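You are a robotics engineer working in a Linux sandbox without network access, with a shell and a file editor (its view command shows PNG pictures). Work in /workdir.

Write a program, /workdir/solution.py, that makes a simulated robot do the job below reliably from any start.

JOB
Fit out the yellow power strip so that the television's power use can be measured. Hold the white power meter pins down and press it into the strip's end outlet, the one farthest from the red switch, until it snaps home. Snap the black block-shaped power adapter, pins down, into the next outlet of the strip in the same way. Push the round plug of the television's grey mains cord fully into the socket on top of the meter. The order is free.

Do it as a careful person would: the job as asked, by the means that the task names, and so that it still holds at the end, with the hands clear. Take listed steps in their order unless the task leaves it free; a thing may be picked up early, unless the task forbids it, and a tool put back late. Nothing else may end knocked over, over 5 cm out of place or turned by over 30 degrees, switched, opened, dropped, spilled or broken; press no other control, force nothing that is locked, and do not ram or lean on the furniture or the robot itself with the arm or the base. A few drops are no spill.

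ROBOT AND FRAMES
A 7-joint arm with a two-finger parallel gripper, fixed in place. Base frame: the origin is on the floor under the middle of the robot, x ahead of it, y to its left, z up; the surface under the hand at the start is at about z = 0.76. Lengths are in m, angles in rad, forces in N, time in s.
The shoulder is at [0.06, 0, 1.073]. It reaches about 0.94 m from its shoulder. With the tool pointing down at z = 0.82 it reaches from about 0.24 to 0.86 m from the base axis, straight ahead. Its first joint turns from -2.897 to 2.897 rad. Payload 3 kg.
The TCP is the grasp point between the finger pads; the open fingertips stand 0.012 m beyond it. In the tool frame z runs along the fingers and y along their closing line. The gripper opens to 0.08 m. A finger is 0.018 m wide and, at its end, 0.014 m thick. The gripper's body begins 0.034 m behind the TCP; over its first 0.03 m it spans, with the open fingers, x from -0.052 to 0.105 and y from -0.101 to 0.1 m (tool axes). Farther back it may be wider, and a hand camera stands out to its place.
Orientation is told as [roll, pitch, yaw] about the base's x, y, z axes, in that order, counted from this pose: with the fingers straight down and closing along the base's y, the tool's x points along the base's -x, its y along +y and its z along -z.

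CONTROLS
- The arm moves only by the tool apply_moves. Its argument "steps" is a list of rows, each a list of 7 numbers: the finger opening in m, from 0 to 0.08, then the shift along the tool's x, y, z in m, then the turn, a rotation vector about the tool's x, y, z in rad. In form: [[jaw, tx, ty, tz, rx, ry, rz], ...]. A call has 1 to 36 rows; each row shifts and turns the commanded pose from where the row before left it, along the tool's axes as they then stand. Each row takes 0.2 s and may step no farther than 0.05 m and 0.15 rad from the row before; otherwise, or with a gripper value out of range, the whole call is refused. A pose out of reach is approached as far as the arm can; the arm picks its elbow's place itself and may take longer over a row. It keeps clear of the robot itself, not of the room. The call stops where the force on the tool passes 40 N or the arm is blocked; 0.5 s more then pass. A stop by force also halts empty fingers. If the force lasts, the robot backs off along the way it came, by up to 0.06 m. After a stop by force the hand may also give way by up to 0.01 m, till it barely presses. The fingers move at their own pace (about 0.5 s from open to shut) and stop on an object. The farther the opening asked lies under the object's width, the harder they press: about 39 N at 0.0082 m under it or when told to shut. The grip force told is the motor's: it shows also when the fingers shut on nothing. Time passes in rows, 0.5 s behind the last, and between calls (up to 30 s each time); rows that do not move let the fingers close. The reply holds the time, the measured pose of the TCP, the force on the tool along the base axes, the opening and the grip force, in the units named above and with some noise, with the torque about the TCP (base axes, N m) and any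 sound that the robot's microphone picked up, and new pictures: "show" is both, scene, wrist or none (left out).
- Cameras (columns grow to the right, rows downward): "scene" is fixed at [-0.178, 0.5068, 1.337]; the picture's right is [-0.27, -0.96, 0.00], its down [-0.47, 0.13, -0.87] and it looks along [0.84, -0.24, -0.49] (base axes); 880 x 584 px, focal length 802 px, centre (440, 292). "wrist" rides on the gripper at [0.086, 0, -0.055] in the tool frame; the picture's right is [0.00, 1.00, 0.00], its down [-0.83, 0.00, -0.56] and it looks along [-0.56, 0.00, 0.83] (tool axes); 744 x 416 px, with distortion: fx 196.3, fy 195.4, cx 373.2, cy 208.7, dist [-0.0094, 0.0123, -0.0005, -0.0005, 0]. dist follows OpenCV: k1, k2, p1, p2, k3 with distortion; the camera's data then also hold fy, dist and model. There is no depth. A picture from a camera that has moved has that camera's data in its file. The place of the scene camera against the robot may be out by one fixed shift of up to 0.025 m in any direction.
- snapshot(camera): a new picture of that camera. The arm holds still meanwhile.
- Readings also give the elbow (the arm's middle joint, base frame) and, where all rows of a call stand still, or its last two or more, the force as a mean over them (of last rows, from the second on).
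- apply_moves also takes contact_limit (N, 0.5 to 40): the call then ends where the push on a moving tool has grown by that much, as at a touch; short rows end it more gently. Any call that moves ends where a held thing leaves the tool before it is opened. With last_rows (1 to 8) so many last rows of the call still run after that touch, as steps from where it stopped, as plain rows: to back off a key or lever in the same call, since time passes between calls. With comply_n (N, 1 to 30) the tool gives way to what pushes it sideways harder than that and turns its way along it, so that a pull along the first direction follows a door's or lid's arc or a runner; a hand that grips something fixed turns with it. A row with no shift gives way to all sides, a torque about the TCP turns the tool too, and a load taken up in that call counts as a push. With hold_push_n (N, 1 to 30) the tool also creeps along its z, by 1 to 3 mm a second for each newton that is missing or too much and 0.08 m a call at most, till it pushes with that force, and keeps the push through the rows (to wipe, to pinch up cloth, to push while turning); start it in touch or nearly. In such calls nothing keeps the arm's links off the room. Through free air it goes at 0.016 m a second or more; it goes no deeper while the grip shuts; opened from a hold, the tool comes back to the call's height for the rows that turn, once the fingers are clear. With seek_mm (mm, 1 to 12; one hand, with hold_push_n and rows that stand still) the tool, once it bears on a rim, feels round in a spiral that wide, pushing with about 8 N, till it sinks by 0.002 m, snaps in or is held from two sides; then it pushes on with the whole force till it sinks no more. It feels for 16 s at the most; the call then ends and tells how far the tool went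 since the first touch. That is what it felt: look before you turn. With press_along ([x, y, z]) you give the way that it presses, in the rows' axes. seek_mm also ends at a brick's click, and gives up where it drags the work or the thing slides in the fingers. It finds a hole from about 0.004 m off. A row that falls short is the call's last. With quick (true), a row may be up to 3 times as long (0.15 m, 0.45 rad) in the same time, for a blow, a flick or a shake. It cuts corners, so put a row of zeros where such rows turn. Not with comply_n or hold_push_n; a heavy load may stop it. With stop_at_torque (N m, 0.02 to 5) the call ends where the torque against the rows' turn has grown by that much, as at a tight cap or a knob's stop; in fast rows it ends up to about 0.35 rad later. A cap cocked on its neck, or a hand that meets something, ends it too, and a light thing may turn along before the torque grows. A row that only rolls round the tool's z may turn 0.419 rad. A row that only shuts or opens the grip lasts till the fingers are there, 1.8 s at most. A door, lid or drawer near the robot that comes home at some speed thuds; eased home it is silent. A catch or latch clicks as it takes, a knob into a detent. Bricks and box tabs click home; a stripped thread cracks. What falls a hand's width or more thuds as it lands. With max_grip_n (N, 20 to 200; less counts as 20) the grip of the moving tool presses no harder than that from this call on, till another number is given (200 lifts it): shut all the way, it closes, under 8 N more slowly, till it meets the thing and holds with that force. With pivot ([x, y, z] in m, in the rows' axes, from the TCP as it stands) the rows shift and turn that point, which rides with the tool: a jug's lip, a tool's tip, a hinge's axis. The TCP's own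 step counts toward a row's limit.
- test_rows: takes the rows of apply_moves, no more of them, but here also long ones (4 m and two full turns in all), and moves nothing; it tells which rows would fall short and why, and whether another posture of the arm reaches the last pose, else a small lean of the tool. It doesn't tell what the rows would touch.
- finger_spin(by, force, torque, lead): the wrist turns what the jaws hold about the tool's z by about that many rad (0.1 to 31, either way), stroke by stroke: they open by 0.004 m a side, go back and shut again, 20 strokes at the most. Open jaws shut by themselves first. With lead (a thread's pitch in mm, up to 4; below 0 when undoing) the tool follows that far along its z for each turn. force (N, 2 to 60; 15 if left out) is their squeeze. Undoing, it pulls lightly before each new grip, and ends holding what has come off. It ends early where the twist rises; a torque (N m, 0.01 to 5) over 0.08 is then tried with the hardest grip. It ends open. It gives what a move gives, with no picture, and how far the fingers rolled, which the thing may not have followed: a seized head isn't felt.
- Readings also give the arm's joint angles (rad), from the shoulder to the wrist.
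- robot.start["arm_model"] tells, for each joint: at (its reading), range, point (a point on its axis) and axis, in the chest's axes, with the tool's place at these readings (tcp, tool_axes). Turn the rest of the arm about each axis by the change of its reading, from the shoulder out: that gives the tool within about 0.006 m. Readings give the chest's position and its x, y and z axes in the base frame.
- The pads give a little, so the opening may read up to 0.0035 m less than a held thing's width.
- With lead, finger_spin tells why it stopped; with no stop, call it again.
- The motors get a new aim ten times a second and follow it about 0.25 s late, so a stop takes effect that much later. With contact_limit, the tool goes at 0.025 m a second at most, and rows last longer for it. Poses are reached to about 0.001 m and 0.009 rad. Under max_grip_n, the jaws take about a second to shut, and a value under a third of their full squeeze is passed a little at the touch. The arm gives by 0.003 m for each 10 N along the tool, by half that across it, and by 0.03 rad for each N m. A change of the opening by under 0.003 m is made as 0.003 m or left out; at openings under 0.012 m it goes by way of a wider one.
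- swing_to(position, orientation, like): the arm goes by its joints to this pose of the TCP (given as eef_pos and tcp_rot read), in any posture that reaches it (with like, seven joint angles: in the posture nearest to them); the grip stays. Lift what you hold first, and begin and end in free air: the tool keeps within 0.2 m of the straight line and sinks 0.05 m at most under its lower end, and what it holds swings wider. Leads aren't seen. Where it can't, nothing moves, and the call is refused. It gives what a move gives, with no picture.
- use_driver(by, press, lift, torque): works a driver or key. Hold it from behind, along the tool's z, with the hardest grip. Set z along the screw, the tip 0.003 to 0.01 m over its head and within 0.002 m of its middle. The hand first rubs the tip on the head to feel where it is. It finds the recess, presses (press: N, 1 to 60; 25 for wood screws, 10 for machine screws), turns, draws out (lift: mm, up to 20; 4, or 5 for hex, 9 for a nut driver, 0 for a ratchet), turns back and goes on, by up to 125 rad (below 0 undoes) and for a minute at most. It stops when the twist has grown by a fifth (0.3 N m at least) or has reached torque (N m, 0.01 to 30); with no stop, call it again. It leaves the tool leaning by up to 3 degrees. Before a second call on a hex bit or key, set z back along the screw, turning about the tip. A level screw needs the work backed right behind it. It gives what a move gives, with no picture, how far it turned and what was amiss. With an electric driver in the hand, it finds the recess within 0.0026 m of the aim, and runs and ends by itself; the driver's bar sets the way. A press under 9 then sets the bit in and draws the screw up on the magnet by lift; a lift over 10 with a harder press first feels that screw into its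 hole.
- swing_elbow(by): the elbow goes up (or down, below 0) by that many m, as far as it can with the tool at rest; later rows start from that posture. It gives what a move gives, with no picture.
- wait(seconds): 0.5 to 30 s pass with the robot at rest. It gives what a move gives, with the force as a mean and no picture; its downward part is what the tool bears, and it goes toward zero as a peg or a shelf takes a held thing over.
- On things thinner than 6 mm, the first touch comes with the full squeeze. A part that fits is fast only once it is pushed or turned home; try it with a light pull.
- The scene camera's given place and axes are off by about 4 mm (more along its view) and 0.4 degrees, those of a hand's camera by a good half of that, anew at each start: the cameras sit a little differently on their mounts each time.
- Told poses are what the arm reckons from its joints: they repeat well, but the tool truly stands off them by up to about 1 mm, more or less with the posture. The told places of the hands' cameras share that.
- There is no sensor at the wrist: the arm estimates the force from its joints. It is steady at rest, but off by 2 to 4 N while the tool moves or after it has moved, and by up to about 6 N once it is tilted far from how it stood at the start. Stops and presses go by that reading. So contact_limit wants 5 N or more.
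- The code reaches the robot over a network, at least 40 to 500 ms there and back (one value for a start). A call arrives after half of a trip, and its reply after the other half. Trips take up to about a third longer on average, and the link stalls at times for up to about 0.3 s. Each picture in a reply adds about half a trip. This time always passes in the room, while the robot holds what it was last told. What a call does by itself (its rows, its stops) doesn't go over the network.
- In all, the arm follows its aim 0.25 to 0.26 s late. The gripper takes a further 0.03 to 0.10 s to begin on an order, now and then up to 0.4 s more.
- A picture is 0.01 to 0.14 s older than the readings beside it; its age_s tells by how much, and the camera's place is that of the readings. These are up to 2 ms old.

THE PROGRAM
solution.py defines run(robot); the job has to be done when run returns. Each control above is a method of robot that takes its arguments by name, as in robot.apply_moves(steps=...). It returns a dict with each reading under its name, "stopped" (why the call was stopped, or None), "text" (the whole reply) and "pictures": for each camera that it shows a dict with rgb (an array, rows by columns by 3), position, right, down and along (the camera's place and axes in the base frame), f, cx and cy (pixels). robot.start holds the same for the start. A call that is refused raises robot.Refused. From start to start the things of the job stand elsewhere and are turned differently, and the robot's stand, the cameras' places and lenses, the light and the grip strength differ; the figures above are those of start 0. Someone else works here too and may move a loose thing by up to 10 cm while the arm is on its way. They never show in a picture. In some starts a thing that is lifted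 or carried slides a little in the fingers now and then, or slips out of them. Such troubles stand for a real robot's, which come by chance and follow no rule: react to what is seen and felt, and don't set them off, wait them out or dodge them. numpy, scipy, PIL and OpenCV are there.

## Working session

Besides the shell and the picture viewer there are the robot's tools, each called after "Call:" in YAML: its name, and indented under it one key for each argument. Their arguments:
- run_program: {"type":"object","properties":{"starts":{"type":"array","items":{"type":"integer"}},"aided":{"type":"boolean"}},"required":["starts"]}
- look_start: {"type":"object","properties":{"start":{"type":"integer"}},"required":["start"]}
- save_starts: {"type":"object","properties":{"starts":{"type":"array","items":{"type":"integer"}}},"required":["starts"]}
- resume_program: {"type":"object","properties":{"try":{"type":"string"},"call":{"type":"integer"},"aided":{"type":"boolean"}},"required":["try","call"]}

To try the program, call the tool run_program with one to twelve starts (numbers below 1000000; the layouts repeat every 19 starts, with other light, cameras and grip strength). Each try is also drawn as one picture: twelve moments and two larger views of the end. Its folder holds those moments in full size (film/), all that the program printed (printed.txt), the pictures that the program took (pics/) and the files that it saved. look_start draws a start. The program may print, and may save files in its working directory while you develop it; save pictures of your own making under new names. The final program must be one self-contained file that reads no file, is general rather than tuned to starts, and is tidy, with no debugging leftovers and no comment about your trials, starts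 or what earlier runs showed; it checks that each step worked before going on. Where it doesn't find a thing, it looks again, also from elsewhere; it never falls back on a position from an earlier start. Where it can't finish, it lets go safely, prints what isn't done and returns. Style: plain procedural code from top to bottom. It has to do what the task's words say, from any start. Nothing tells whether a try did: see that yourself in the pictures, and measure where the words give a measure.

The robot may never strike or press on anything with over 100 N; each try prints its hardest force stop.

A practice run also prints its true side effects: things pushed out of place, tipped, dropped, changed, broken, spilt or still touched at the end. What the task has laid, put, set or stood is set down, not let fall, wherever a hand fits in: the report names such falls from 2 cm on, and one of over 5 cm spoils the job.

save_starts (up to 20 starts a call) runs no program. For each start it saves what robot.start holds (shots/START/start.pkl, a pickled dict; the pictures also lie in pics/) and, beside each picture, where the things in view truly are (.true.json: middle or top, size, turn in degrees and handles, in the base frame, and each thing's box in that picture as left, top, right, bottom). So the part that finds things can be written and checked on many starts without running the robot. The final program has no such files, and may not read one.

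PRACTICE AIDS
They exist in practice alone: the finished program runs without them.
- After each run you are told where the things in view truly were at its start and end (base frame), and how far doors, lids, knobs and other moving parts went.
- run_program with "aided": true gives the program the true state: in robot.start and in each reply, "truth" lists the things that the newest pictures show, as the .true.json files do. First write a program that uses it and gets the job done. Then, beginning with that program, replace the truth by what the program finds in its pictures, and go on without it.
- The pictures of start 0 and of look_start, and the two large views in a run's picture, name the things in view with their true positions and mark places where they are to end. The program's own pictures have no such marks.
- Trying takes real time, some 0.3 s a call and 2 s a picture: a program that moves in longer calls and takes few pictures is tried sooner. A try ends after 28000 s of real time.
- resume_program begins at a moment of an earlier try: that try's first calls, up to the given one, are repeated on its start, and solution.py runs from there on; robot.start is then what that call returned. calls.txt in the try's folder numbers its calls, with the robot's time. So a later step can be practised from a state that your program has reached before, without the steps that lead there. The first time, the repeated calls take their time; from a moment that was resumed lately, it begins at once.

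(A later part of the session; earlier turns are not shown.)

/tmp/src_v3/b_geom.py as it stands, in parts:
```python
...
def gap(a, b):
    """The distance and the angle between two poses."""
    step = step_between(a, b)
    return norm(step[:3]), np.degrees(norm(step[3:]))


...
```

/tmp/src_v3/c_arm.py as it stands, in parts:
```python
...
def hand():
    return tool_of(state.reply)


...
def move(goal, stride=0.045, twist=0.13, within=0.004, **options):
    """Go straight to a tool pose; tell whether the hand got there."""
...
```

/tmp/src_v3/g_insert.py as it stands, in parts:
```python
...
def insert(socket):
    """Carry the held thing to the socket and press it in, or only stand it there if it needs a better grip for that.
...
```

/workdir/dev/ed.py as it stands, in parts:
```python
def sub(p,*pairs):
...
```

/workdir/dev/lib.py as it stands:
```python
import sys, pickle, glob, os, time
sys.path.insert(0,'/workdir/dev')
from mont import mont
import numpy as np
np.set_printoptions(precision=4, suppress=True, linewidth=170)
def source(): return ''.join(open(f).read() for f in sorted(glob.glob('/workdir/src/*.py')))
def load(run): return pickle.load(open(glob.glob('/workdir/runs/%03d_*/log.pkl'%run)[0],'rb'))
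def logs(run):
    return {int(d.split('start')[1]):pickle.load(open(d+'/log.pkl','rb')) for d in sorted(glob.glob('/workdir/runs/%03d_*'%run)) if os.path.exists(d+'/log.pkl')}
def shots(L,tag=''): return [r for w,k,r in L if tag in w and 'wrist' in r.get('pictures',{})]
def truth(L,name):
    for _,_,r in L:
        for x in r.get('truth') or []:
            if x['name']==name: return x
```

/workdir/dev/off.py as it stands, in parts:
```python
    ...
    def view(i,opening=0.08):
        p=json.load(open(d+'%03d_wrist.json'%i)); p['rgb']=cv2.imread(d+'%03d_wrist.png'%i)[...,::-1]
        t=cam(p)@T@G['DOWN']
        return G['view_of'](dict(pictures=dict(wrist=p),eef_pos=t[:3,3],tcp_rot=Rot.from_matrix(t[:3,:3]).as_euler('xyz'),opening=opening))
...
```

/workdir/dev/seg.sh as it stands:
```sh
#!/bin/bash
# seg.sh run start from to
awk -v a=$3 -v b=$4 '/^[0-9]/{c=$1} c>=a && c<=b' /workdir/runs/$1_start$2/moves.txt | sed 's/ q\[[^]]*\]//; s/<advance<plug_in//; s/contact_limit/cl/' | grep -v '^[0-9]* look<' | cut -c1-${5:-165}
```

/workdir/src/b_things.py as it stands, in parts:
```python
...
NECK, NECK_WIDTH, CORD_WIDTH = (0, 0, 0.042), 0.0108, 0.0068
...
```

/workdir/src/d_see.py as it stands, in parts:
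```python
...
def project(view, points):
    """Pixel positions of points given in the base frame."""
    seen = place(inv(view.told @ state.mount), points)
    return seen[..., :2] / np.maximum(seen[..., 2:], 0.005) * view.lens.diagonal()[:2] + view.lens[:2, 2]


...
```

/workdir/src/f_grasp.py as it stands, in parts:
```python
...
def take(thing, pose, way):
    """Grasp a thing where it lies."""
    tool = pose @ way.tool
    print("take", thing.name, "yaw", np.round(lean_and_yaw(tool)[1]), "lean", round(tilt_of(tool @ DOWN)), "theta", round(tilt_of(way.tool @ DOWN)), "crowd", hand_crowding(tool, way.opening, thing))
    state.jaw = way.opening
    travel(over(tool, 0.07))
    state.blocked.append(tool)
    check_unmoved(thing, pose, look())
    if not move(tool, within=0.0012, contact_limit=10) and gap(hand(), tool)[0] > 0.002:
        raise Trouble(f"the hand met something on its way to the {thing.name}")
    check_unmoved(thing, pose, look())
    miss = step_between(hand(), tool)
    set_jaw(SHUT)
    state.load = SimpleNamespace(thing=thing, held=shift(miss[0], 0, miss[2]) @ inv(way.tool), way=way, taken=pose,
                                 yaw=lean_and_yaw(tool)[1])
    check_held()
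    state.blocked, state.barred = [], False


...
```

```bash
cd /workdir && cat dev/wr.py dev/res_2033.py dev/res_2036.py dev/logger.py; diff <(cat /tmp/src_v3/*.py) <(cat src/*.py)
```

```text
# wr.py run start cols scale idx... : wrist pictures by log index
from lib import *
import cv2
L=logs(int(sys.argv[1]))[int(sys.argv[2])]; ims=[]
for i in sys.argv[5:]:
    i=int(i)
    while 'wrist' not in L[i][2].get('pictures',{}): i+=1
    im=cv2.resize(L[i][2]['pictures']['wrist']['rgb'][...,::-1],None,fx=float(sys.argv[4]),fy=float(sys.argv[4]),interpolation=cv2.INTER_AREA); cv2.putText(im,str(i),(3,14),0,.5,(0,0,255)); ims.append(im)
mont(ims,int(sys.argv[3]),'/workdir/v/'+os.environ.get('O','a')+'.png')

def run(robot):
    global _CAP; _CAP=330
    S=dict(robot.start); S.setdefault('arm_model',{'at': [1.47009, -0.33929, -0.34034, 2.26544, -0.11938, 1.20131, 1.19049], 'range': [[-2.86234, 2.86234], [-1.72788, 1.72788], [-2.86234, 2.86234], [0.10472, 3.03687], [-2.86234, 2.86234], [-0.57596, 3.12414], [-3.64774, 2.07694]], 'point': [[0.06, 0.0, 0.0], [0.06, 0.0, 0.0], [0.0494, -0.1047, 0.298], [0.0842, -0.0345, 0.3239], [0.237, 0.3219, 0.261], [0.237, 0.3219, 0.261], [0.2695, 0.4035, 0.1539]], 'axis': [[0.0, 0.0, 1.0], [-0.9949, 0.1006, 0.0], [-0.0335, -0.3312, 0.943], [-0.9062, 0.408, 0.1111], [0.3453, 0.8657, -0.3625], [-0.9288, 0.3706, 0.0002], [-0.0007, -0.0013, -1.0]], 'slides': [False, False, False, False, False, False, False], 'tcp': [0.2694, 0.4033, 0.0539], 'tool_axes': [[-1.0, -0.0006, 0.0007], [-0.0006, 1.0, -0.0013], [-0.0007, -0.0013, -1.0]]})
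    robot.start=S
    begin(robot); state.mount=np.array([[0.9999921284738014, -0.0034728426560634244, 0.001918946148978453, 0.0013157524099903389], [0.0034723017163549768, 0.9999939308856102, 0.00028515388164162474, -0.0016109521416692242], [-0.0019199247972384698, -0.00027848847703871205, 0.9999981181646999, -0.003228197222515795], [0.0, 0.0, 0.0, 1.0]]); state.table=0.759696; state.calibrated=True
    state.home=[ADAPTER,METER]; note(STRIP,np.array([[0.8396215152701547, 0.54317189829321, 0.0, 0.6004833786785866], [-0.5431718982932099, 0.8396215152701547, 0.0, 0.5003272537983464], [0.0, 0.0, 1.0, 0.794695745948407], [0.0, 0.0, 0.0, 1.0]]))
    note(PLUG,shift(0.6,0.5,0.86))
    plug_in(PLUG); print('DONE',len(state.home)); _b.print('DONE',len(state.home))

def run(robot):
    global _CAP; _CAP=330
    S=dict(robot.start); S.setdefault('arm_model',{'at': [0.63966, -0.15813, -0.00052, 2.28586, -0.00035, 1.01491, 0.64054], 'range': [[-2.86234, 2.86234], [-1.72788, 1.72788], [-2.86234, 2.86234], [0.10472, 3.03687], [-2.86234, 2.86234], [-0.57596, 3.12414], [-3.64774, 2.07694]], 'point': [[0.06, 0.0, 0.0], [0.06, 0.0, 0.0], [0.0201, -0.0297, 0.3121], [0.0855, 0.0189, 0.325], [0.3821, 0.2394, 0.1921], [0.3821, 0.2394, 0.1921], [0.4526, 0.2918, 0.085]], 'axis': [[0.0, 0.0, 1.0], [-0.597, 0.8023, 0.0], [-0.1263, -0.094, 0.9875], [-0.5965, 0.8026, 0.0001], [0.6813, 0.5064, -0.5285], [-0.5967, 0.8025, -0.0002], [-0.0007, -0.0007, -1.0]], 'slides': [False, False, False, False, False, False, False], 'tcp': [0.4526, 0.2917, -0.015], 'tool_axes': [[-1.0, 0.0012, 0.0007], [0.0012, 1.0, -0.0007], [-0.0007, -0.0007, -1.0]]})
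    robot.start=S
    begin(robot); state.mount=np.array([[0.9999979932194956, -0.001852903940160946, 0.0007617768506194441, 0.0005096602359408104], [0.0018547555249819594, 0.9999953101177164, -0.002437134488425372, 0.00034723080493140844], [-0.0007572575018793364, 0.0024385425074538985, 0.9999967400304438, 0.0016149943422786698], [0.0, 0.0, 0.0, 1.0]]); state.table=0.760680; state.calibrated=True
    state.home=[ADAPTER,METER]; note(STRIP,np.array([[0.8374902638480526, 0.5464522467331608, 0.0, 0.6001431249824548], [-0.5464522467331607, 0.8374902638480526, 0.0, 0.49948686478028237], [0.0, 0.0, 0.9999999999999999, 0.7956800021306055], [0.0, 0.0, 0.0, 1.0]]))
    note(PLUG,shift(0.76,0.26,0.80))
    plug_in(PLUG); print('DONE',len(state.home)); _b.print('DONE',len(state.home))

# ---- development harness
import pickle as _pickle, time as _time, traceback as _tb
class _Log:
    def __init__(s, robot):
        s.r=robot; s.start=robot.start; s.Refused=robot.Refused; s.log=[('start',{},robot.start)]
    def __getattr__(s,name):
        f=getattr(s.r,name)
        def call(**kw):
            if len(s.log)>globals().get("_CAP",1100): raise SystemError('dev cap')
            r=f(**kw); who='<'.join(x.name for x in _tb.extract_stack()[-2:-8:-1] if x.name not in('send','rest','run','_run','<module>','<lambda>'))
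            s.log.append((who,kw,r))
            if 'eef_pos' in r:
                opts={k:v for k,v in kw.items() if k not in('steps','position','orientation','like','press_along')}
                _calls.write('%d %s %s n%d | t%.0f p%s r%s F%s op%s q%s %s %s\n'%(len(s.log)-1,who,opts,len(kw.get('steps',[])),r['time_s'],r['eef_pos'],np.round(np.degrees(r['tcp_rot']),1),r['force'],r['opening'],np.round(r['joint angles'],2),r['stopped'] or '',r.get('heard','')))
                _calls.flush()
            return r
        return call
def _truth(name):
    for _,_,r in state.robot.log[::-1]:
        for x in r.get('truth') or []:
            if x['name']==name: return x
import builtins as _b
def print(*a):
    _calls.write('   ## '+' '.join(map(str,a))+'\n'); _calls.flush()
def _spy(name):
    f=globals()[name]
    def g(*a,**k):
        r=f(*a,**k); t=_truth('television plug'); l=state.load
        if t and r is not None and (name=='find_twist' or l and l.thing is PLUG):
            p=r if name=='find_twist' else hand()@l.held
            print('  truth plug: dyaw %.0f tilt %s/%.0f d'%(wrap(heading(p[:3,0])-t['yaw']),t.get('tilt'),tilt_of(p)),np.round((place(p,[0,0,.017])-t['centre'])*1e3))
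        return r
    globals()[name]=g
_spy('find_twist'); _spy('measure_held')
_mh=measure_held
def measure_held(view):
    w,k,r=state.robot.log[-1]; l=state.load
    state.robot.log[-1]=('held '+w,dict(k,before=l.held.copy(),mount=state.mount.copy(),thing=l.thing.name,width=l.way.width),r)
    return _mh(view)
_run=run
def run(robot):
    global _calls
    np.set_printoptions(precision=4,suppress=True,linewidth=170)
    _calls=open('moves.txt','w'); L=_Log(robot)
    try: _run(L)
    except Exception:
        print(_tb.format_exc()); _b.print('CRASH',_tb.format_exc()[-300:])
    finally: _pickle.dump(L.log,open('log.pkl','wb'))
_is=inspect_strip
def inspect_strip(pose):
    p=_is(pose); old=state.places.get(STRIP.name)
    if p is None or old is None or gap(p,old)[0]>0.003: print('STRIP',p is not None and (np.round(p[:2,3],3),round(heading(p[:3,0]),1)))
    return p
107c107
< NECK, NECK_WIDTH = (0, 0, 0.042), 0.0108
---
> NECK, NECK_WIDTH, CORD_WIDTH = (0, 0, 0.042), 0.0108, 0.0068
139c139
<     name="television plug", seat=END_OUTLET @ METER_SOCKET, channel="pale", sign=0,
---
>     name="television plug", seat=END_OUTLET @ METER_SOCKET, channel="grey", sign=0,
142c142
<     mark=lambda view: view.pale > 0.28, girth=(0.012, 0.026), anchor=(0, 0, 0.01),
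---
>     mark=lambda view: view.grey > 0.28, girth=(0.012, 0.026), anchor=(0, 0, 0.01),
349a350,362
> def without_meter(view):
>     """The paleness without that of the seated meter: the plug is darker than its case and bluer than its display."""
>     if METER not in state.home or state.load is not None or view.told[2, 3] < state.table + CEILING:
>         return view.pale
>     meter = cover(view, [place(state.places[STRIP.name] @ METER.seat, METER.parts[0])]) & view.clear
>     if meter.sum() < 200:
>         return view.pale
>     colours = cv2.GaussianBlur(view.rgb, (0, 0), 0.7).clip(1)
>     _, green, blue = cv2.split(colours / np.percentile(colours[meter > 0], 85, axis=0))
>     grey = np.clip((1 - green) / 0.45, 0, 1) * np.clip((blue / green - 0.96) / 0.08, 0, 1)
>     return np.float32(view.pale * np.where(cv2.dilate(meter, np.ones((5, 5))), grey, 1))
> 
> 
372a386
>     view.grey = without_meter(view)
758c772
<     """Where the thing was last known to be, and then what one overview after another shows."""
---
>     """Where the thing was last known to be, the meter's top for a lost plug, and then what overviews show."""
760a775,776
>         if thing is PLUG:
>             yield state.places[STRIP.name] @ PLUG.seat @ shift(x=-0.03)
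882c898,899
<         too_low = state.table + 0.002 - place(tool, finger_points(NECK_WIDTH))[:, 2].min()
---
>         floor = state.table + (0.002 if lowest(PLUG, pose) < 0.02 else lowest(PLUG, pose) + 0.006)
>         too_low = floor - place(tool, finger_points(NECK_WIDTH))[:, 2].min()
1005d1021
<     check_unmoved(thing, pose, look())
1006a1023
>     check_unmoved(thing, pose, look())
1141a1159,1167
> def shed_cord():
>     """Turn the open hand to and fro just over the plug, so that its cord slides off if it lies over a finger."""
>     move(raised(over(hand(), 0.045), 0.11), stride=0.02, within=0.01)
>     middle, yaw, state.jaw = hand()[:3, 3], lean_and_yaw(hand())[1], OPEN
>     for tool in (tool_at(middle, yaw + angle) for angle in (0, 70, 0, -70, 0)):
>         if posture(tool) is not None:
>             move(tool, within=0.01, contact_limit=10)
> 
> 
1145c1171,1173
<     set_jaw(load.way.opening)
---
>     loose_plug = load.thing is PLUG and not has_snapped()
>     roomy = loose_plug and not collides(place(hand(), finger_points(OPEN)), PLUG)
>     set_jaw(OPEN if roomy else load.way.opening)
1147a1176,1177
>     if loose_plug:
>         shed_cord()
1274c1304
<     elif not shove(thing, pose):
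---
>     elif not (thing is PLUG and draw_out(pose) or shove(thing, pose)):
1279c1309,1344
< # ---------------------------------------------------------------- the plug's twist
---
> # ---------------------------------------------------------------- the plug's cord and twist
> 
> def trace_cord(pose):
>     """Poses along the first stretch of the plug's cord, each with its z axis along the cord."""
>     insets = [cv2.distanceTransform(np.uint8(view.grey > 0.25), cv2.DIST_L2, 3) for view in state.views]
>     bends = [turn("z", side) @ turn("y", angle) @ shift(z=0.01) for side in range(0, 360, 30) for angle in (5, 15, 30)]
>     paths = [(0, [pose @ shift(z=0.05)])]
>     for _ in range(16):
>         paths = [(cost + tilt_of(bend) / 300, path + [path[-1] @ bend]) for cost, path in paths for bend in bends]
>         ends, misses = np.array([[path[-1][:3, 3] for _, path in paths]]), 0
>         for view, inset in zip(state.views, insets):
>             pixels, radius = project(view, ends), view.lens[0, 0] * CORD_WIDTH / 2 / norm(ends - view.told[:3, 3], axis=2)
>             misses += sample(view.clear, pixels) * np.maximum(1 - sample(inset, pixels) / radius, 0)
>         paths = [(cost + miss, path) for (cost, path), miss in zip(paths, misses[0])]
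>         paths = sorted(paths, key=lambda entry: entry[0])[:30]
>     print("trace", round(paths[0][0], 1), np.round(paths[0][1][-1][:3, 3], 3))
>     return paths[0][1]
> 
> 
> def draw_out(pose):
>     """Take the plug by its cord and draw it to a spot with more room; tell whether the cord offers a hold."""
>     goal = resting(PLUG, free_spot(place(pose, PLUG.anchor), PLUG.room), frame(axes=pose[:3, :3]))
>     grips = [grip(inv(pose) @ tool_at(raised(link, 0.017)[:3, 3], heading(link[:3, 2]) + yaw + skew, lean), CORD_WIDTH,
>                   20 * index + abs(skew)) for index, link in enumerate(trace_cord(pose))
>              for yaw, skew, lean in product((0, 180), (0, -20, 20), (0, -20, 20))]
>     for way, _ in usable_grips(PLUG, pose, grips):
>         tool = raised(goal @ way.tool, 0.02)
>         if can_reach(tool) and np.isfinite(hand_crowding(tool, way.opening, PLUG)):
>             print("draw out", way.cost, np.round((pose @ way.tool)[:3, 3], 3), np.round(tool[:3, 3], 3))
>             take(PLUG, pose, way)
>             for stop in [*route(tool @ state.load.held)[0][::3], tool]:
>                 carry(stop @ state.load.held)
>             let_go()
>             return True
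>     return False
> 
1529,1533c1594,1597
<             let_go()
<     state.load = None
<     if load is not None:
<         set_jaw(load.way.opening)
<     move(over(hand(), 0.07), stride=0.02, within=0.01)
---
>     if load is None:
>         move(over(hand(), 0.07), stride=0.02, within=0.01)
>     else:
>         let_go()
```

```bash
cd /workdir && python3 dev/wr.py 69 2033 2 1.0 245 301 240 236; dev/seg.sh 069 2033 138 160 200
```

```text
138 move<travel<look_low<find_twist<g {} n3 | t1141 p[0.3549, 0.4731, 1.0096] r[  0.2 -44.9  84.9] F[0.6, 1.9, -0.8] op0.0798  
139 travel<look_low<find_twist<g<choose_plug_grip<advance {} n0 | t1143 p[0.3541, 0.5152, 1.0097] r[ -0.3 -24.9 180. ] F[0.7, 0.6, 0.3] op0.0798  
140 move<travel<look_low<find_twist<g {} n2 | t1144 p[0.3532, 0.5161, 0.9272] r[  0.2 -25.3 179.7] F[-0.2, 1.5, 0.5] op0.0798  
141 move<look_low<find_twist<g<choose_plug_grip {'cl': 8} n2 | t1148 p[0.3541, 0.516, 0.8562] r[   0.2  -24.7 -179.7] F[0.4, 0.4, 2.4] op0.0798  
143 move<look_low<find_twist<g<choose_plug_grip {} n2 | t1150 p[0.3541, 0.5161, 0.9265] r[ -0.3 -25.  180. ] F[-0.1, 0.6, -0.1] op0.0798  
   ## twist 2 0.67 11.27 2.89 yaw -130
   ##   truth plug: dyaw 1 tilt 85/86 d [-0.  1.  0.]
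   ## take television plug yaw -41.0 lean 41 theta 45 crowd 1
144 move<travel<take {} n2 | t1153 p[0.354, 0.5152, 1.0091] r[ -0.1 -25.1 179.9] F[-0.5, 1.3, 2.0] op0.035  
145 travel<take {} n0 | t1158 p[0.4475, 0.4041, 1.01] r[  0.6  41.3 -41.4] F[-0.3, 2.1, 0.7] op0.035  
146 move<travel<take {} n4 | t1159 p[0.4468, 0.4054, 0.8503] r[  0.7  41.4 -41.2] F[-0.9, 1.5, -1.3] op0.035  
   ## unmoved 0.9 [ 0. -0. -0.  9. 12. -4.]
148 move<take {'cl': 10} n2 | t1164 p[0.4473, 0.4052, 0.7808] r[  0.7  41.3 -40.7] F[2.1, 1.0, 0.8] op0.035  
   ## unmoved 0.85 [ -1.   1.   2. -39.  43.  27.]
150 set_jaw<take {} n4 | t1166 p[0.4473, 0.4051, 0.7806] r[  0.6  41.3 -40.8] F[2.2, 0.3, 0.5] op0.011  
   ## stand 230.07048155991558 [0.356 0.428 0.76 ] (array([0.7118, 0.3319, 0.    ]), np.float64(115.00000000000003)) 0.0
   ## transport [0, 15, 20, 23, 21, 21, 22, 22, 22, 22, 20, 18]
151 transport<set_down<straighten {'cl': 12} n12 | t1171 p[0.3969, 0.4171, 0.8056] r[ 19.2  37.2 -15.4] F[2.4, 3.0, 0.2] op0.0 stopped in row 8: the held thing left the tool; the commanded pose is now
   ## Starting afresh: the television plug is not between the fingers.
152 set_jaw<let_go<put_back<plug_in {} n4 | t1172 p[0.3969, 0.417, 0.8055] r[ 19.1  37.2 -15.4] F[2.0, 3.1, -0.3] op0.0794  
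153 move<shed_cord<let_go<put_back<plug_in {} n4 | t1174 p[0.3916, 0.407, 0.8694] r[ 19.1  37.2 -15.5] F[-0.3, 2.2, -0.5] op0.0794  
154 move<shed_cord<let_go<put_back<plug_in {'cl': 10} n6 | t1176 p[0.3919, 0.4073, 0.8699] r[  0.2   0.1 -22. ] F[0.3, 1.1, 0.2] op0.0794  
155 move<shed_cord<let_go<put_back<plug_in {'cl': 10} n10 | t1178 p[0.3917, 0.4071, 0.8691] r[-0.1  0.4 48.4] F[-0.5, 2.7, 0.9] op0.0794  
156 move<shed_cord<let_go<put_back<plug_in {'cl': 10} n10 | t1181 p[0.3918, 0.4074, 0.8693] r[  0.2  -0.1 -22.6] F[-2.2, 1.0, 0.3] op0.0794  
157 move<shed_cord<let_go<put_back<plug_in {'cl': 10} n1 | t1182 p[0.3914, 0.4072, 0.8695] r[  0.2  -0.1 -21.9] F[-2.1, 1.0, -0.1] op0.0794  
158 move<rise_freely<let_go<put_back<plug_in {} n1 | t1183 p[0.3909, 0.4069, 0.8915] r[  0.2  -0.1 -22. ] F[-1.2, 2.4, -0.4] op0.0794  
159 rise_freely<let_go<put_back<plug_in {} n2 | t1184 p[0.391, 0.4071, 0.8914] r[  0.2  -0.1 -21.9] F[-1.0, 2.4, -0.1] op0.0794  
   ## rise [-1.0, 2.4, -0.1]
160 move<rise_freely<let_go<put_back<plug_in {} n1 | t1185 p[0.3914, 0.4069, 0.9137] r[  0.2  -0.1 -21.9] F[-1.6, 1.6, 1.2] op0.0794  
```

View /workdir/v/a.png

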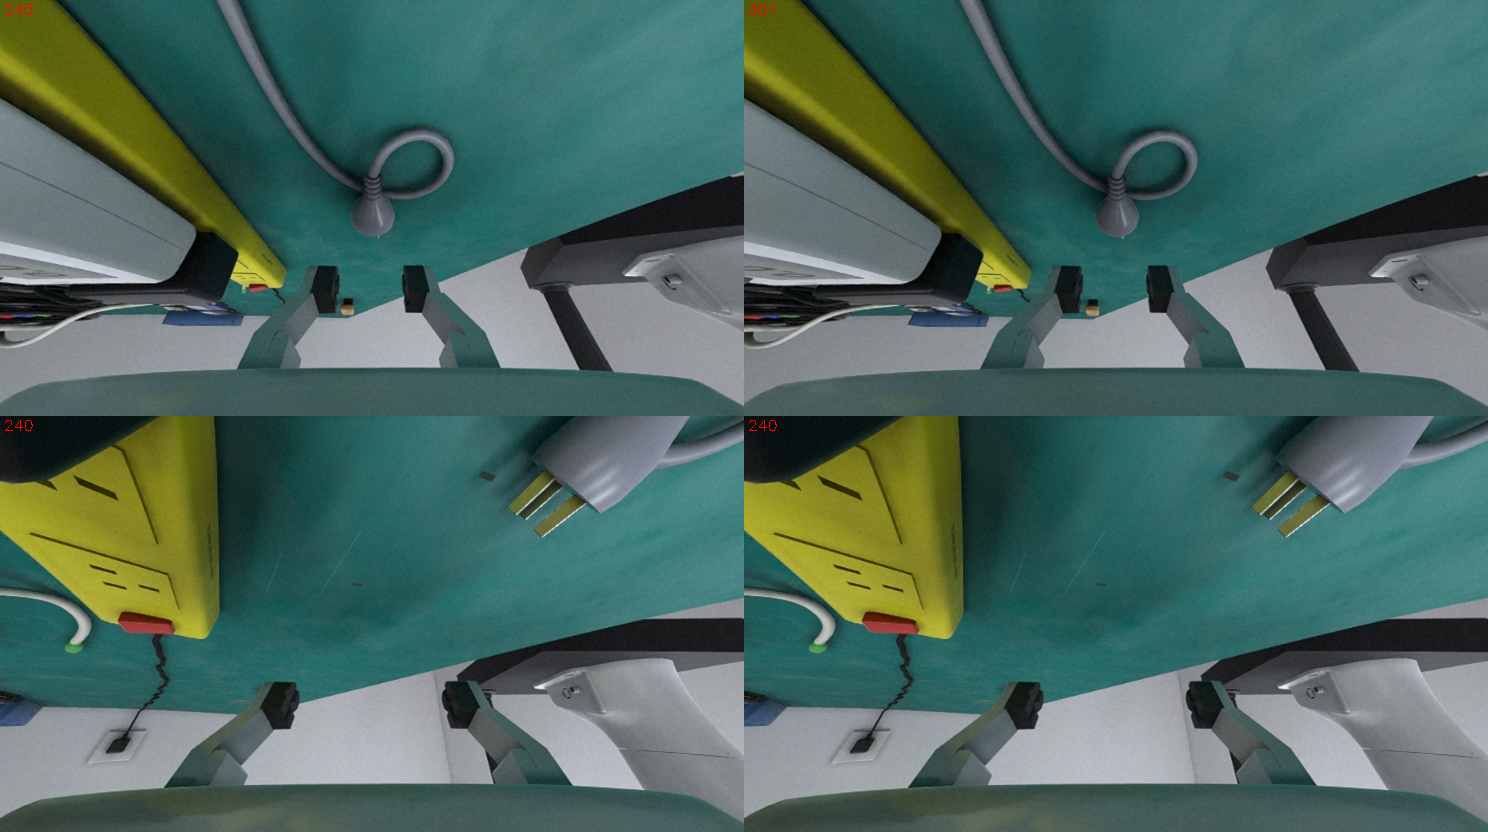

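```bash
cd /workdir && python3 - <<'E'
import sys; sys.path.insert(0,'dev')
from ed import sub
sub('f_grasp.py',("""    if not move(tool, within=0.0012, contact_limit=10) and gap(hand(), tool)[0] > 0.002:
""","""    slack = 0.005 if way.width == NECK_WIDTH else 0.002  # the plug may lie on its own cord
    if not move(tool, within=0.0012, contact_limit=10) and gap(hand(), tool)[0] > slack:
"""))
sub('f_plug.py',("""            pixels, radius = project(view, ends), view.lens[0, 0] * CORD_WIDTH / 2 / norm(ends - view.told[:3, 3], axis=2)
""","""            pixels = project(view, ends)
            radius = view.lens[0, 0] * CORD_WIDTH / 2 / norm(ends - view.told[:3, 3], axis=2)
"""))
E
sed -i 's/_CAP=330/_CAP=520/' dev/res_2033.py; dev/build.sh dev/res_2033.py
```

```text
(no output)
```

Call:
resume_program:
  try: "065_start2033"
  call: 485
  aided: true

```text
start 2033: the program ran to its end; ended at 1890 s after 520 calls; force stops 0; side effects: none; picture: runs/070_start2033/film.png
truly, at the start (base frame, m): second board outlet middle [0.493, 0.57, 0.794], turned -33.0 degrees; right board outlet middle [0.6, 0.5, 0.794], turned -33.0 degrees; television plug middle [0.626, 0.359, 0.783], turned 152.0 degrees; meter outlet middle [0.427, 0.336, 0.82], turned -52.0 degrees; meter mode key middle [0.402, 0.4, 0.804], slid to -0.0 (shut 0.0, open 0.001); meter reset key middle [0.416, 0.381, 0.81], slid to -0.0 (shut 0.0, open 0.001); power adapter middle [0.379, 0.506, 0.791], turned -45.0 degrees; power meter middle [0.409, 0.359, 0.782], turned -52.0 degrees; power board switch middle [0.348, 0.664, 0.796], turned to 12.0 degrees (shut -12.0, open 12.0); power board middle [0.479, 0.579, 0.777], turned -33.0 degrees
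truly, at the end (base frame, m): television plug middle [0.571, 0.428, 0.779], turned -157.0 degrees; meter outlet middle [0.6, 0.495, 0.838], turned -32.0 degrees; meter mode key middle [0.553, 0.547, 0.84], slid to -0.0 (shut 0.0, open 0.001); meter reset key middle [0.574, 0.535, 0.84], slid to -0.0 (shut 0.0, open 0.001); power meter middle [0.569, 0.515, 0.809], turned -32.0 degrees; power adapter middle [0.489, 0.565, 0.811], turned -34.0 degrees; power board middle [0.476, 0.577, 0.777], turned -34.0 degrees; power board switch middle [0.346, 0.663, 0.796], turned to 12.0 degrees (shut -12.0, open 12.0); gamepad cord middle [0.772, 0.595, 0.767]; phono plug middle [0.718, 0.736, 0.765], turned -36.0 degrees; phono plug middle [0.731, 0.75, 0.765], turned -27.0 degrees; adapter cord middle [0.784, 0.7, 0.771]; coiled av lead middle [0.444, 0.808, 0.806], turned -53.0 degrees; universal remote mute key middle [0.737, 0.806, 0.779], slid to -0.0 (shut 0.0, open 0.001); universal remote louder key middle [0.753, 0.794, 0.779], slid to -0.0 (shut 0.0, open 0.001); universal remote right key middle [0.767, 0.786, 0.779], slid to -0.0 (shut 0.0, open 0.001)
truly, parts that move: meter mode key slides from 0 (shut) to 1 (open) mm: -0 at the start, -0 to -0 on the way, -0 at the end; meter reset key slides from 0 (shut) to 1 (open) mm: -0 at the start, -0 to -0 on the way, -0 at the end; power board switch turns from -12 (shut) to 12 (open) degrees: 12 at the start, 12 to 12 on the way, 12 at the end; universal remote right key slides from 0 (shut) to 1 (open) mm: -0 at the start, -0 to -0 on the way, -0 at the end; universal remote louder key slides from 0 (shut) to 1 (open) mm: -0 at the start, -0 to -0 on the way, -0 at the end; universal remote mute key slides from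 0 (shut) to 1 (open) mm: -0 at the start, -0 to -0 on the way, -0 at the end; universal remote down key slides from 0 (shut) to 1 (open) mm: -0 at the start, -0 to -0 on the way, -0 at the end; console power switch slides from 0 (shut) to 12 (open) mm: 12 at the start, 12 to 12 on the way, 12 at the end
CRASH steps=rows, **options)
                  ~~~~~~~~~~~~~~~~~~~~~~~^^^^^^^^^^^^^^^^^^^^^^^
  File "solution.py", line 1719, in call
    if len(s.log)>globals().get("_CAP",1100): raise SystemError('dev cap')
                                              ^^^^^^^^^^^^^^^^^^^^^^^^^^^^
SystemError: dev cap
```

```bash
cd /workdir; grep '##' runs/070_start2033/moves.txt | grep -v 'unmoved\|rise' | cut -c1-150 | head -120
```

```text
   ## STRIP (array([0.598, 0.497]), np.float64(-33.4))
   ## in socket television plug 0.21
   ## depth [-4.6 -0.  30.2 -0.4 -0.9 40.1]
   ## inspect television plug 0.21 [0.595 0.498 0.879] 1 0.094
   ## in socket television plug 0.19
   ## depth [-22.6  -4.5  -6.7  -3.7  -8.8   3.3]
   ## inspect television plug 0.4 [0.544 0.507 0.806] 31 0.021
   ## in socket television plug 0.71
   ## depth [-10.3 -59.2 -60.5   0.1  73.7 -17.2]
   ## inspect television plug 0.72 [0.565 0.445 0.781] 73 0.001
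   ## depth [-10.3 -59.2 -60.7   4.4  72.9 -11.5]
   ## depth [-10.3 -59.2 -60.7   4.4  72.9 -11.5]
   ## trace 1.2 [0.549 0.428 0.763]
   ## draw out 0 [0.593 0.419 0.793] [0.441 0.401 0.791]
   ## take television plug yaw 137.0 lean 20 theta 53 crowd 1
   ## Starting afresh: the television plug is not between the fingers.
   ## transport [9, 10, 10, 10, 20, 20, 20, 20, 21, 21, 21, 21]
   ## While putting it back: the television plug is not between the fingers.
   ## in socket television plug 0.76
   ## depth [ -3.  -55.8 -55.5  31.8  74.1 -17.8]
   ## inspect television plug 0.76 [0.57  0.442 0.785] 80 0.006
   ## depth [ -3.  -55.8 -55.5  31.8  74.1 -17.8]
   ## depth [ -3.  -55.8 -55.5  31.8  74.1 -17.8]
   ## twist 2 0.64 9.24 3.18 yaw -145
   ##   truth plug: dyaw 1 tilt 80/80 d [-0.  1. -1.]
   ## take television plug yaw -67.0 lean 50 theta 30 crowd 0
   ## transport [6, 19, 18, 19, 20, 20, 21, 21, 20, 20, 21, 19]
   ## held 0.89 [-0.3 -0.3 -3.2  1.1 -3.3  0.3]
   ##   truth plug: dyaw 2 tilt 50/56 d [-0.  1. -1.]
   ## transport [18, 30, 30, 31, 37, 36, 34, 55, 80]
   ## held 0.8 [ 0.1  0.   0.3 -0.1  0.2  0.1]
   ##   truth plug: dyaw 3 tilt 28/32 d [-0.  1. -1.]
   ## transport [80, 80, 78, 86, 87]
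   ## held 0.66 [-0.2  0.2 -0.1  0.   0.2  0.3]
   ##   truth plug: dyaw 3 tilt 18/21 d [-0.  0. -1.]
   ## transport [87, 87, 87, 88]
   ## held 0.7 [-0.1 -0.  -0.  -0.2  1.8  0.5]
   ##   truth plug: dyaw 3 tilt 12/13 d [ 1.  0. -2.]
   ## transport [88, 87, 87, 88]
   ## held 0.7 [-0.   0.  -0.   0.2 -0.3  0.3]
   ##   truth plug: dyaw 3 tilt 7/8 d [ 0.  1. -1.]
   ## transport [88, 87, 88, 88]
   ## held 0.67 [-0.  -0.2  0.  -0.1  0.2 -0.5]
   ##   truth plug: dyaw 3 tilt 4/3 d [ 1.  0. -1.]
   ## transport [88, 87, 87, 91]
   ## held 0.57 [ 0.  -0.1 -0.  -0.4 -0.4 -0.5]
   ##   truth plug: dyaw 2 tilt 4/0 d [ 0.  0. -1.]
   ## socket 0 [1.2 0.4 0.  0.  0.  1.6]
   ## held 0.44 [ 0.  -0.1  0.1 -0.3 -0.2 -0.2]
   ##   truth plug: dyaw 2 tilt 5/0 d [ 1. -0. -1.]
   ## touch 16.5
   ## seek [-0.1  0.2 16.5  0.5  0.3  0.2] 
   ## transport [90, 87, 88, 88]
   ## held 0.65 [ 0.1  0.1  0.2  1.1 -4.4 -0.2]
   ##   truth plug: dyaw 3 tilt 1/5 d [-1.  1. -1.]
   ## socket 0 [ 0.1 -0.   0.   0.   0.  -0.3]
   ## held 0.42 [-0.1  0.1 -0.1 -1.   2.3  0.1]
   ##   truth plug: dyaw 3 tilt 5/3 d [-0.  1. -1.]
   ## touch 17.2
   ## seek [ 0.3  0.7 17.1  0.5  0.   0.2] 
   ## transport [90, 87, 87, 88]
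   ## held 0.63 [-0.2  0.1 -0.2 -0.1 -1.3 -0.5]
   ##   truth plug: dyaw -6 tilt 1/1 d [-0.  1. -1.]
   ## transport [87, 87, 88, 91]
   ## held 0.64 [-0.   0.2 -0.  -0.8  0.5 -0.7]
   ##   truth plug: dyaw -6 tilt 1/1 d [ 0. -0. -0.]
   ## socket 0 [-0.1  0.   0.   0.   0.   0.2]
   ## held 0.56 [-0.   0.  -0.  -0.3  0.1 -0.9]
   ##   truth plug: dyaw -7 tilt 1/0 d [-0. -0. -0.]
   ## touch 20.8
   ## seek [-0.3 -0.3 20.5  0.2 -0.1  0.5] 
   ## transport [94, 88, 89, 89]
   ## held 0.68 [-0.  -0.3 -5.4  0.9 -3.3  1.7]
   ##   truth plug: dyaw 8 tilt 0/3 d [ 1.  0. -1.]
   ## transport [83, 87, 95]
   ## held 0.58 [-0.1 -0.1 -0.   0.1 -0.1  0.6]
   ##   truth plug: dyaw 9 tilt 3/0 d [ 1.  1. -2.]
   ## socket 0 [ 0.3 -0.2  0.   0.   0.  -0.6]
   ## held 0.51 [ 0.1 -0.1  0.2  0.2  0.5  0.5]
   ##   truth plug: dyaw 9 tilt 3/1 d [ 1. -0. -1.]
   ## touch 16.5
   ## seek [ 1.6  0.3 16.2  0.5 -0.5  0.3] 
   ## transport [91, 87, 87, 87]
   ## held 0.48 [ 0.2  0.2  0.3 -0.5 -3.7 -0.1]
   ##   truth plug: dyaw -16 tilt 0/3 d [ 1.  1. -1.]
   ## socket 0 [0.  0.4 0.  0.  0.  0.1]
   ## held 0.49 [-0.   0.1  0.1  0.3  0.8 -0.3]
   ##   truth plug: dyaw -16 tilt 3/0 d [ 1.  1. -1.]
   ## touch 16.8
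   ## seek [ 0.8 -0.8 16.5  0.3 -0.1  0.1] 
   ## Starting afresh: the pins of the television plug do not find the slots.
   ## transport [90, 88, 88, 87]
   ## held 0.61 [ 0.   0.2 -0.1 -0.1 -0.5 -0.4]
   ##   truth plug: dyaw 19 tilt 7/8 d [ 1. -0. -1.]
   ## transport [87, 87, 87, 88]
   ## held 0.69 [-0.1 -0.1 -0.2  0.  -1.7 -0.2]
   ##   truth plug: dyaw 19 tilt 15/17 d [-0. -0. -1.]
   ## transport [87, 87, 88, 88]
   ## held 0.65 [ 0.2  0.   0.1 -0.2  0.6  0.5]
   ##   truth plug: dyaw 20 tilt 22/24 d [ 1. -0. -2.]
   ## transport [88, 87, 88, 88]
   ## held 0.67 [-0.3  0.  -0.3  0.2  0.7 -0.7]
   ##   truth plug: dyaw 21 tilt 27/30 d [-0.  1. -0.]
   ## transport [88, 87, 89, 89]
   ## held 0.79 [-0.1 -0.2 -0.1  0.9  2.2  0.8]
   ##   truth plug: dyaw 23 tilt 33/35 d [ 1.  1. -1.]
   ## transport [88, 87, 89, 89]
   ## held 0.76 [-0.1  0.3 -0.1 -1.  -0.6 -1. ]
   ##   truth plug: dyaw 22 tilt 40/42 d [-0.  1. -2.]
   ## transport [89, 87, 89, 89]
   ## held 0.75 [-0.2 -0.1 -0.2  0.3  0.8  0.7]
   ##   truth plug: dyaw 25 tilt 47/48 d [-0.  1. -1.]
   ## transport [89, 87, 93, 96]
   ## held 0.74 [-0.2 -0.3 -0.2  0.2 -0.6  1. ]
   ##   truth plug: dyaw 26 tilt 53/55 d [-0.  1. -1.]
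   ## transport [96, 93, 98, 99]
   ## held 0.69 [-0.2  0.2  2.4 -1.1 -4.5 -0.1]
   ##   truth plug: dyaw 21 tilt 58/64 d [-1.  1.  3.]
   ## transport [104, 101, 101, 102]
   ## held 0.67 [-0.7 -0.1 -0.7  0.8  5.6 -0.1]
```

```bash
cd /workdir && grep '##' runs/070_start2033/moves.txt | grep -v 'unmoved\|rise\|held\|truth\|transport' | cut -c1-150 | tail -n +44 | head -70; grep -n 'feel_in' runs/070_start2033/moves.txt | sed 's/ q\[[^]]*\]//' | cut -c1-260 | head -20
```

```text
   ## depth [ -3.4 -54.7 -60.9  -1.5  90.6 -59.1]
   ## depth [ -3.4 -54.7 -60.9  -1.5  90.6 -59.1]
   ## twist 2 0.69 8.69 2.79 yaw -156
   ## take television plug yaw -69.0 lean 40 theta 45 crowd 0
   ## socket 0 [1.  0.4 0.  0.  0.  1.2]
   ## touch 14.2
   ## seek [ 1.2 -0.5 14.1  0.6 -0.1  0.3] 
   ## socket 0 [0.4 0.2 0.  0.  0.  0.3]
   ## touch 14.2
   ## seek [-0.1 -0.9 14.   0.6 -0.  -0. ] 
   ## socket 0 [-0.5 -0.3  0.   0.   0.  -0.2]
   ## touch 14.6
   ## seek [ 0.8  0.4 14.   0.5 -0.4  0.2] 
   ## socket 0 [0.6 0.  0.  0.  0.  0.1]
   ## touch 14.0
   ## seek [ 1.3 -0.5 13.9  0.8 -0.3  0.2] 
   ## socket 0 [-0.7 -0.5  0.   0.   0.   0.1]
   ## touch 14.5
   ## seek [ 2.1 -0.4 13.9  0.7  0.3  0.6] 
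   ## Starting afresh: the pins of the television plug do not find the slots.
   ## Traceback (most recent call last):
230:171 move<carry<feel_in<insert<advance {'contact_limit': 12} n1 | t1207 p[0.5988, 0.495, 0.9033] r[ -0.2 -31.9   8. ] F[-0.6, 0.5, -0.9] op0.0114  
231:172 lower<feel_in<insert<advance<plug_in {'contact_limit': 6} n6 | t1208 p[0.5988, 0.4949, 0.8999] r[ -0.2 -31.8   8. ] F[-2.7, 2.2, 0.6] op0.0114 stopped in row 5: the force on the tool changed by as much as was asked; the commanded pose now lies on the r
233:173 feel_in<insert<advance<plug_in {'hold_push_n': 12, 'seek_mm': 4} n3 | t1226 p[0.5988, 0.4946, 0.8999] r[  0.6 -32.    7.9] F[-1.6, 2.6, 6.0] op0.011  
250:183 move<carry<feel_in<insert<advance {'contact_limit': 12} n1 | t1238 p[0.5991, 0.494, 0.9036] r[ -0.7 -34.2  16. ] F[-1.3, 1.6, -1.2] op0.011  
251:184 move<carry<feel_in<insert<advance {'contact_limit': 12} n1 | t1238 p[0.5989, 0.4952, 0.9034] r[  0.  -34.1  15.7] F[-1.2, 1.0, -1.0] op0.011  
252:185 lower<feel_in<insert<advance<plug_in {'contact_limit': 6} n6 | t1240 p[0.5989, 0.4952, 0.9005] r[  0.  -34.   15.7] F[-2.2, 2.7, 0.7] op0.011 stopped in row 5: the force on the tool changed by as much as was asked; the commanded pose now lies on the ro
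254:186 feel_in<insert<advance<plug_in {'hold_push_n': 12, 'seek_mm': 4} n3 | t1257 p[0.5993, 0.4948, 0.9004] r[  0.1 -34.3  15.8] F[-0.2, 3.6, 5.5] op0.0106  
276:198 move<carry<feel_in<insert<advance {'contact_limit': 12} n1 | t1272 p[0.598, 0.4963, 0.9045] r[ -0.4 -34.9   2.9] F[-1.8, 1.9, -0.1] op0.0103  
277:199 move<carry<feel_in<insert<advance {'contact_limit': 12} n1 | t1272 p[0.5992, 0.495, 0.9045] r[ -0.5 -34.4   2.9] F[-3.4, 2.0, 3.2] op0.0103  
278:200 move<carry<feel_in<insert<advance {'contact_limit': 12} n1 | t1273 p[0.5992, 0.4951, 0.9045] r[ -0.6 -34.5   2.4] F[-2.6, 0.7, 4.9] op0.0103  
279:201 lower<feel_in<insert<advance<plug_in {'contact_limit': 6} n6 | t1275 p[0.5989, 0.4949, 0.9045] r[ -0.6 -34.3   2.4] F[-1.5, 0.7, 1.0] op0.0103 stopped in row 4: the force on the tool changed by as much as was asked; the commanded pose now lies on the r
281:202 feel_in<insert<advance<plug_in {'hold_push_n': 12, 'seek_mm': 4} n3 | t1292 p[0.5981, 0.4953, 0.9042] r[ -0.3 -34.9   3. ] F[-0.6, 0.1, 6.8] op0.0099  
303:214 move<carry<feel_in<insert<advance {'contact_limit': 12} n1 | t1306 p[0.5966, 0.4929, 0.9069] r[  0.6 -37.3  22.3] F[-0.9, 1.5, 0.7] op0.0099  
304:215 move<carry<feel_in<insert<advance {'contact_limit': 12} n1 | t1307 p[0.5968, 0.492, 0.9084] r[  0.6 -37.3  22.7] F[-1.2, 2.1, -1.5] op0.0099  
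305:216 move<carry<feel_in<insert<advance {'contact_limit': 12} n1 | t1308 p[0.5963, 0.4934, 0.9079] r[ -0.1 -37.7  23.1] F[-1.6, 0.8, -0.6] op0.0099  
306:217 lower<feel_in<insert<advance<plug_in {'contact_limit': 6} n6 | t1310 p[0.5964, 0.4933, 0.9044] r[ -0.1 -37.7  23.1] F[-1.7, 3.3, 0.6] op0.0099 stopped in row 5: the force on the tool changed by as much as was asked; the commanded pose now lies on the r
308:218 feel_in<insert<advance<plug_in {'hold_push_n': 12, 'seek_mm': 4} n3 | t1327 p[0.5975, 0.492, 0.9041] r[  0.2 -38.3  23. ] F[-2.7, 2.9, 5.8] op0.0099  
324:227 move<carry<feel_in<insert<advance {'contact_limit': 12} n1 | t1339 p[0.5955, 0.4961, 0.9075] r[  0.4 -40.3 -10.9] F[-1.3, 2.2, -1.2] op0.0099  
325:228 move<carry<feel_in<insert<advance {'contact_limit': 12} n1 | t1340 p[0.5968, 0.4955, 0.9072] r[  0.4 -40.3 -10.9] F[-2.6, 3.2, -1.0] op0.0099  
326:229 move<carry<feel_in<insert<advance {'contact_limit': 12} n1 | t1341 p[0.5966, 0.4963, 0.9082] r[  0.4 -40.3 -10.9] F[-1.8, 1.7, -1.2] op0.0099  
```

```bash
cd /workdir && python3 dev/wr.py 70 2033 2 1.0 166 169 178 181; dev/seg.sh 070 2033 160 176 330; cat runs/065_start2033/printed.txt
```

```text
160 transport<approach<insert {'cl': 12} n3 | t1191 p[0.6007, 0.4545, 0.9089] r[ 12.4 -24.   -7.9] F[-1.6, 2.2, -0.4] op0.0114  
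   ## held 0.7 [-0.1 -0.  -0.  -0.2  1.8  0.5]
   ##   truth plug: dyaw 3 tilt 12/13 d [ 1.  0. -2.]
   ## transport [88, 87, 87, 88]
162 transport<approach<insert {'cl': 12} n3 | t1194 p[0.6064, 0.4662, 0.9091] r[  7.4 -27.1  -2.5] F[-2.2, 0.8, -1.4] op0.0114  
   ## held 0.7 [-0.   0.  -0.   0.2 -0.3  0.3]
   ##   truth plug: dyaw 3 tilt 7/8 d [ 0.  1. -1.]
   ## transport [88, 87, 88, 88]
164 transport<approach<insert {'cl': 12} n3 | t1198 p[0.6162, 0.4876, 0.908] r[  2.5 -30.3   2.3] F[-2.3, 1.9, -1.1] op0.0114  
   ## held 0.67 [-0.  -0.2  0.  -0.1  0.2 -0.5]
   ##   truth plug: dyaw 3 tilt 4/3 d [ 1.  0. -1.]
   ## transport [88, 87, 87, 91]
166 transport<approach<insert {'cl': 12} n3 | t1201 p[0.6205, 0.4979, 0.9103] r[ -0.4 -31.3   5.5] F[-2.0, -0.2, 0.0] op0.0114  
   ## held 0.57 [ 0.  -0.1 -0.  -0.4 -0.4 -0.5]
   ##   truth plug: dyaw 2 tilt 4/0 d [ 0.  0. -1.]
168 move<carry<transport<approach<insert {'cl': 12} n1 | t1203 p[0.6219, 0.4985, 0.9124] r[ -0.2 -31.8   5.9] F[-1.9, 2.3, -1.5] op0.0114  
   ## socket 0 [1.2 0.4 0.  0.  0.  1.6]
   ## held 0.44 [ 0.  -0.1  0.1 -0.3 -0.2 -0.2]
   ##   truth plug: dyaw 2 tilt 5/0 d [ 1. -0. -1.]
170 move<carry<insert {'cl': 12} n3 | t1206 p[0.5984, 0.4947, 0.9092] r[ -0.2 -31.9   8. ] F[0.2, 2.4, -0.7] op0.0114  
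171 move<carry<feel_in<insert<advance {'cl': 12} n1 | t1207 p[0.5988, 0.495, 0.9033] r[ -0.2 -31.9   8. ] F[-0.6, 0.5, -0.9] op0.0114  
172 lower<feel_in<insert {'cl': 6} n6 | t1208 p[0.5988, 0.4949, 0.8999] r[ -0.2 -31.8   8. ] F[-2.7, 2.2, 0.6] op0.0114 stopped in row 5: the force on the tool changed by as much as was asked; the commanded pose now lies on the row's line, as far along as the tool got 
   ## touch 16.5
173 feel_in<insert {'hold_push_n': 12, 'seek_mm': 4} n3 | t1226 p[0.5988, 0.4946, 0.8999] r[  0.6 -32.    7.9] F[-1.6, 2.6, 6.0] op0.011  
   ## seek [-0.1  0.2 16.5  0.5  0.3  0.2] 
174 bear<insert {} n1 | t1226 p[0.5989, 0.4946, 0.8999] r[  0.6 -32.    8. ] F[-1.5, 2.4, 6.2] op0.011  
175 bear<insert {} n1 | t1228 p[0.5985, 0.4942, 0.898] r[  0.2 -31.7   8.2] F[-4.6, 4.4, 0.5] op0.011  
176 bear<insert {} n1 | t1228 p[0.5987, 0.4941, 0.8979] r[  0.3 -31.6   8.2] F[-3.4, 4.4, -0.5] op0.011  
Starting afresh: the television plug is not between the fingers.
While putting it back: the television plug is not between the fingers.
Starting afresh: the television plug is no longer where it was.
Starting afresh: the television plug is no longer where it was.
Starting afresh: the television plug is not between the fingers.
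Starting afresh: there is no way to take hold of the television plug.
Starting afresh: there is no way to take hold of the television plug.
Starting afresh: there is no way to take hold of the television plug.
Starting afresh: there is no way to take hold of the television plug.
Starting afresh: there is no way to take hold of the television plug.
Starting afresh: there is no way to take hold of the television plug.
Starting afresh: there is no way to take hold of the television plug.
Starting afresh: there is no way to take hold of the television plug.
Starting afresh: there is no way to take hold of the television plug.
Starting afresh: there is no way to take hold of the television plug.
Starting afresh: there is no way to take hold of the television plug.
Starting afresh: there is no way to take hold of the television plug.
The adapter is plugged in.
The power meter is plugged in.
The television plug is NOT plugged in.
```

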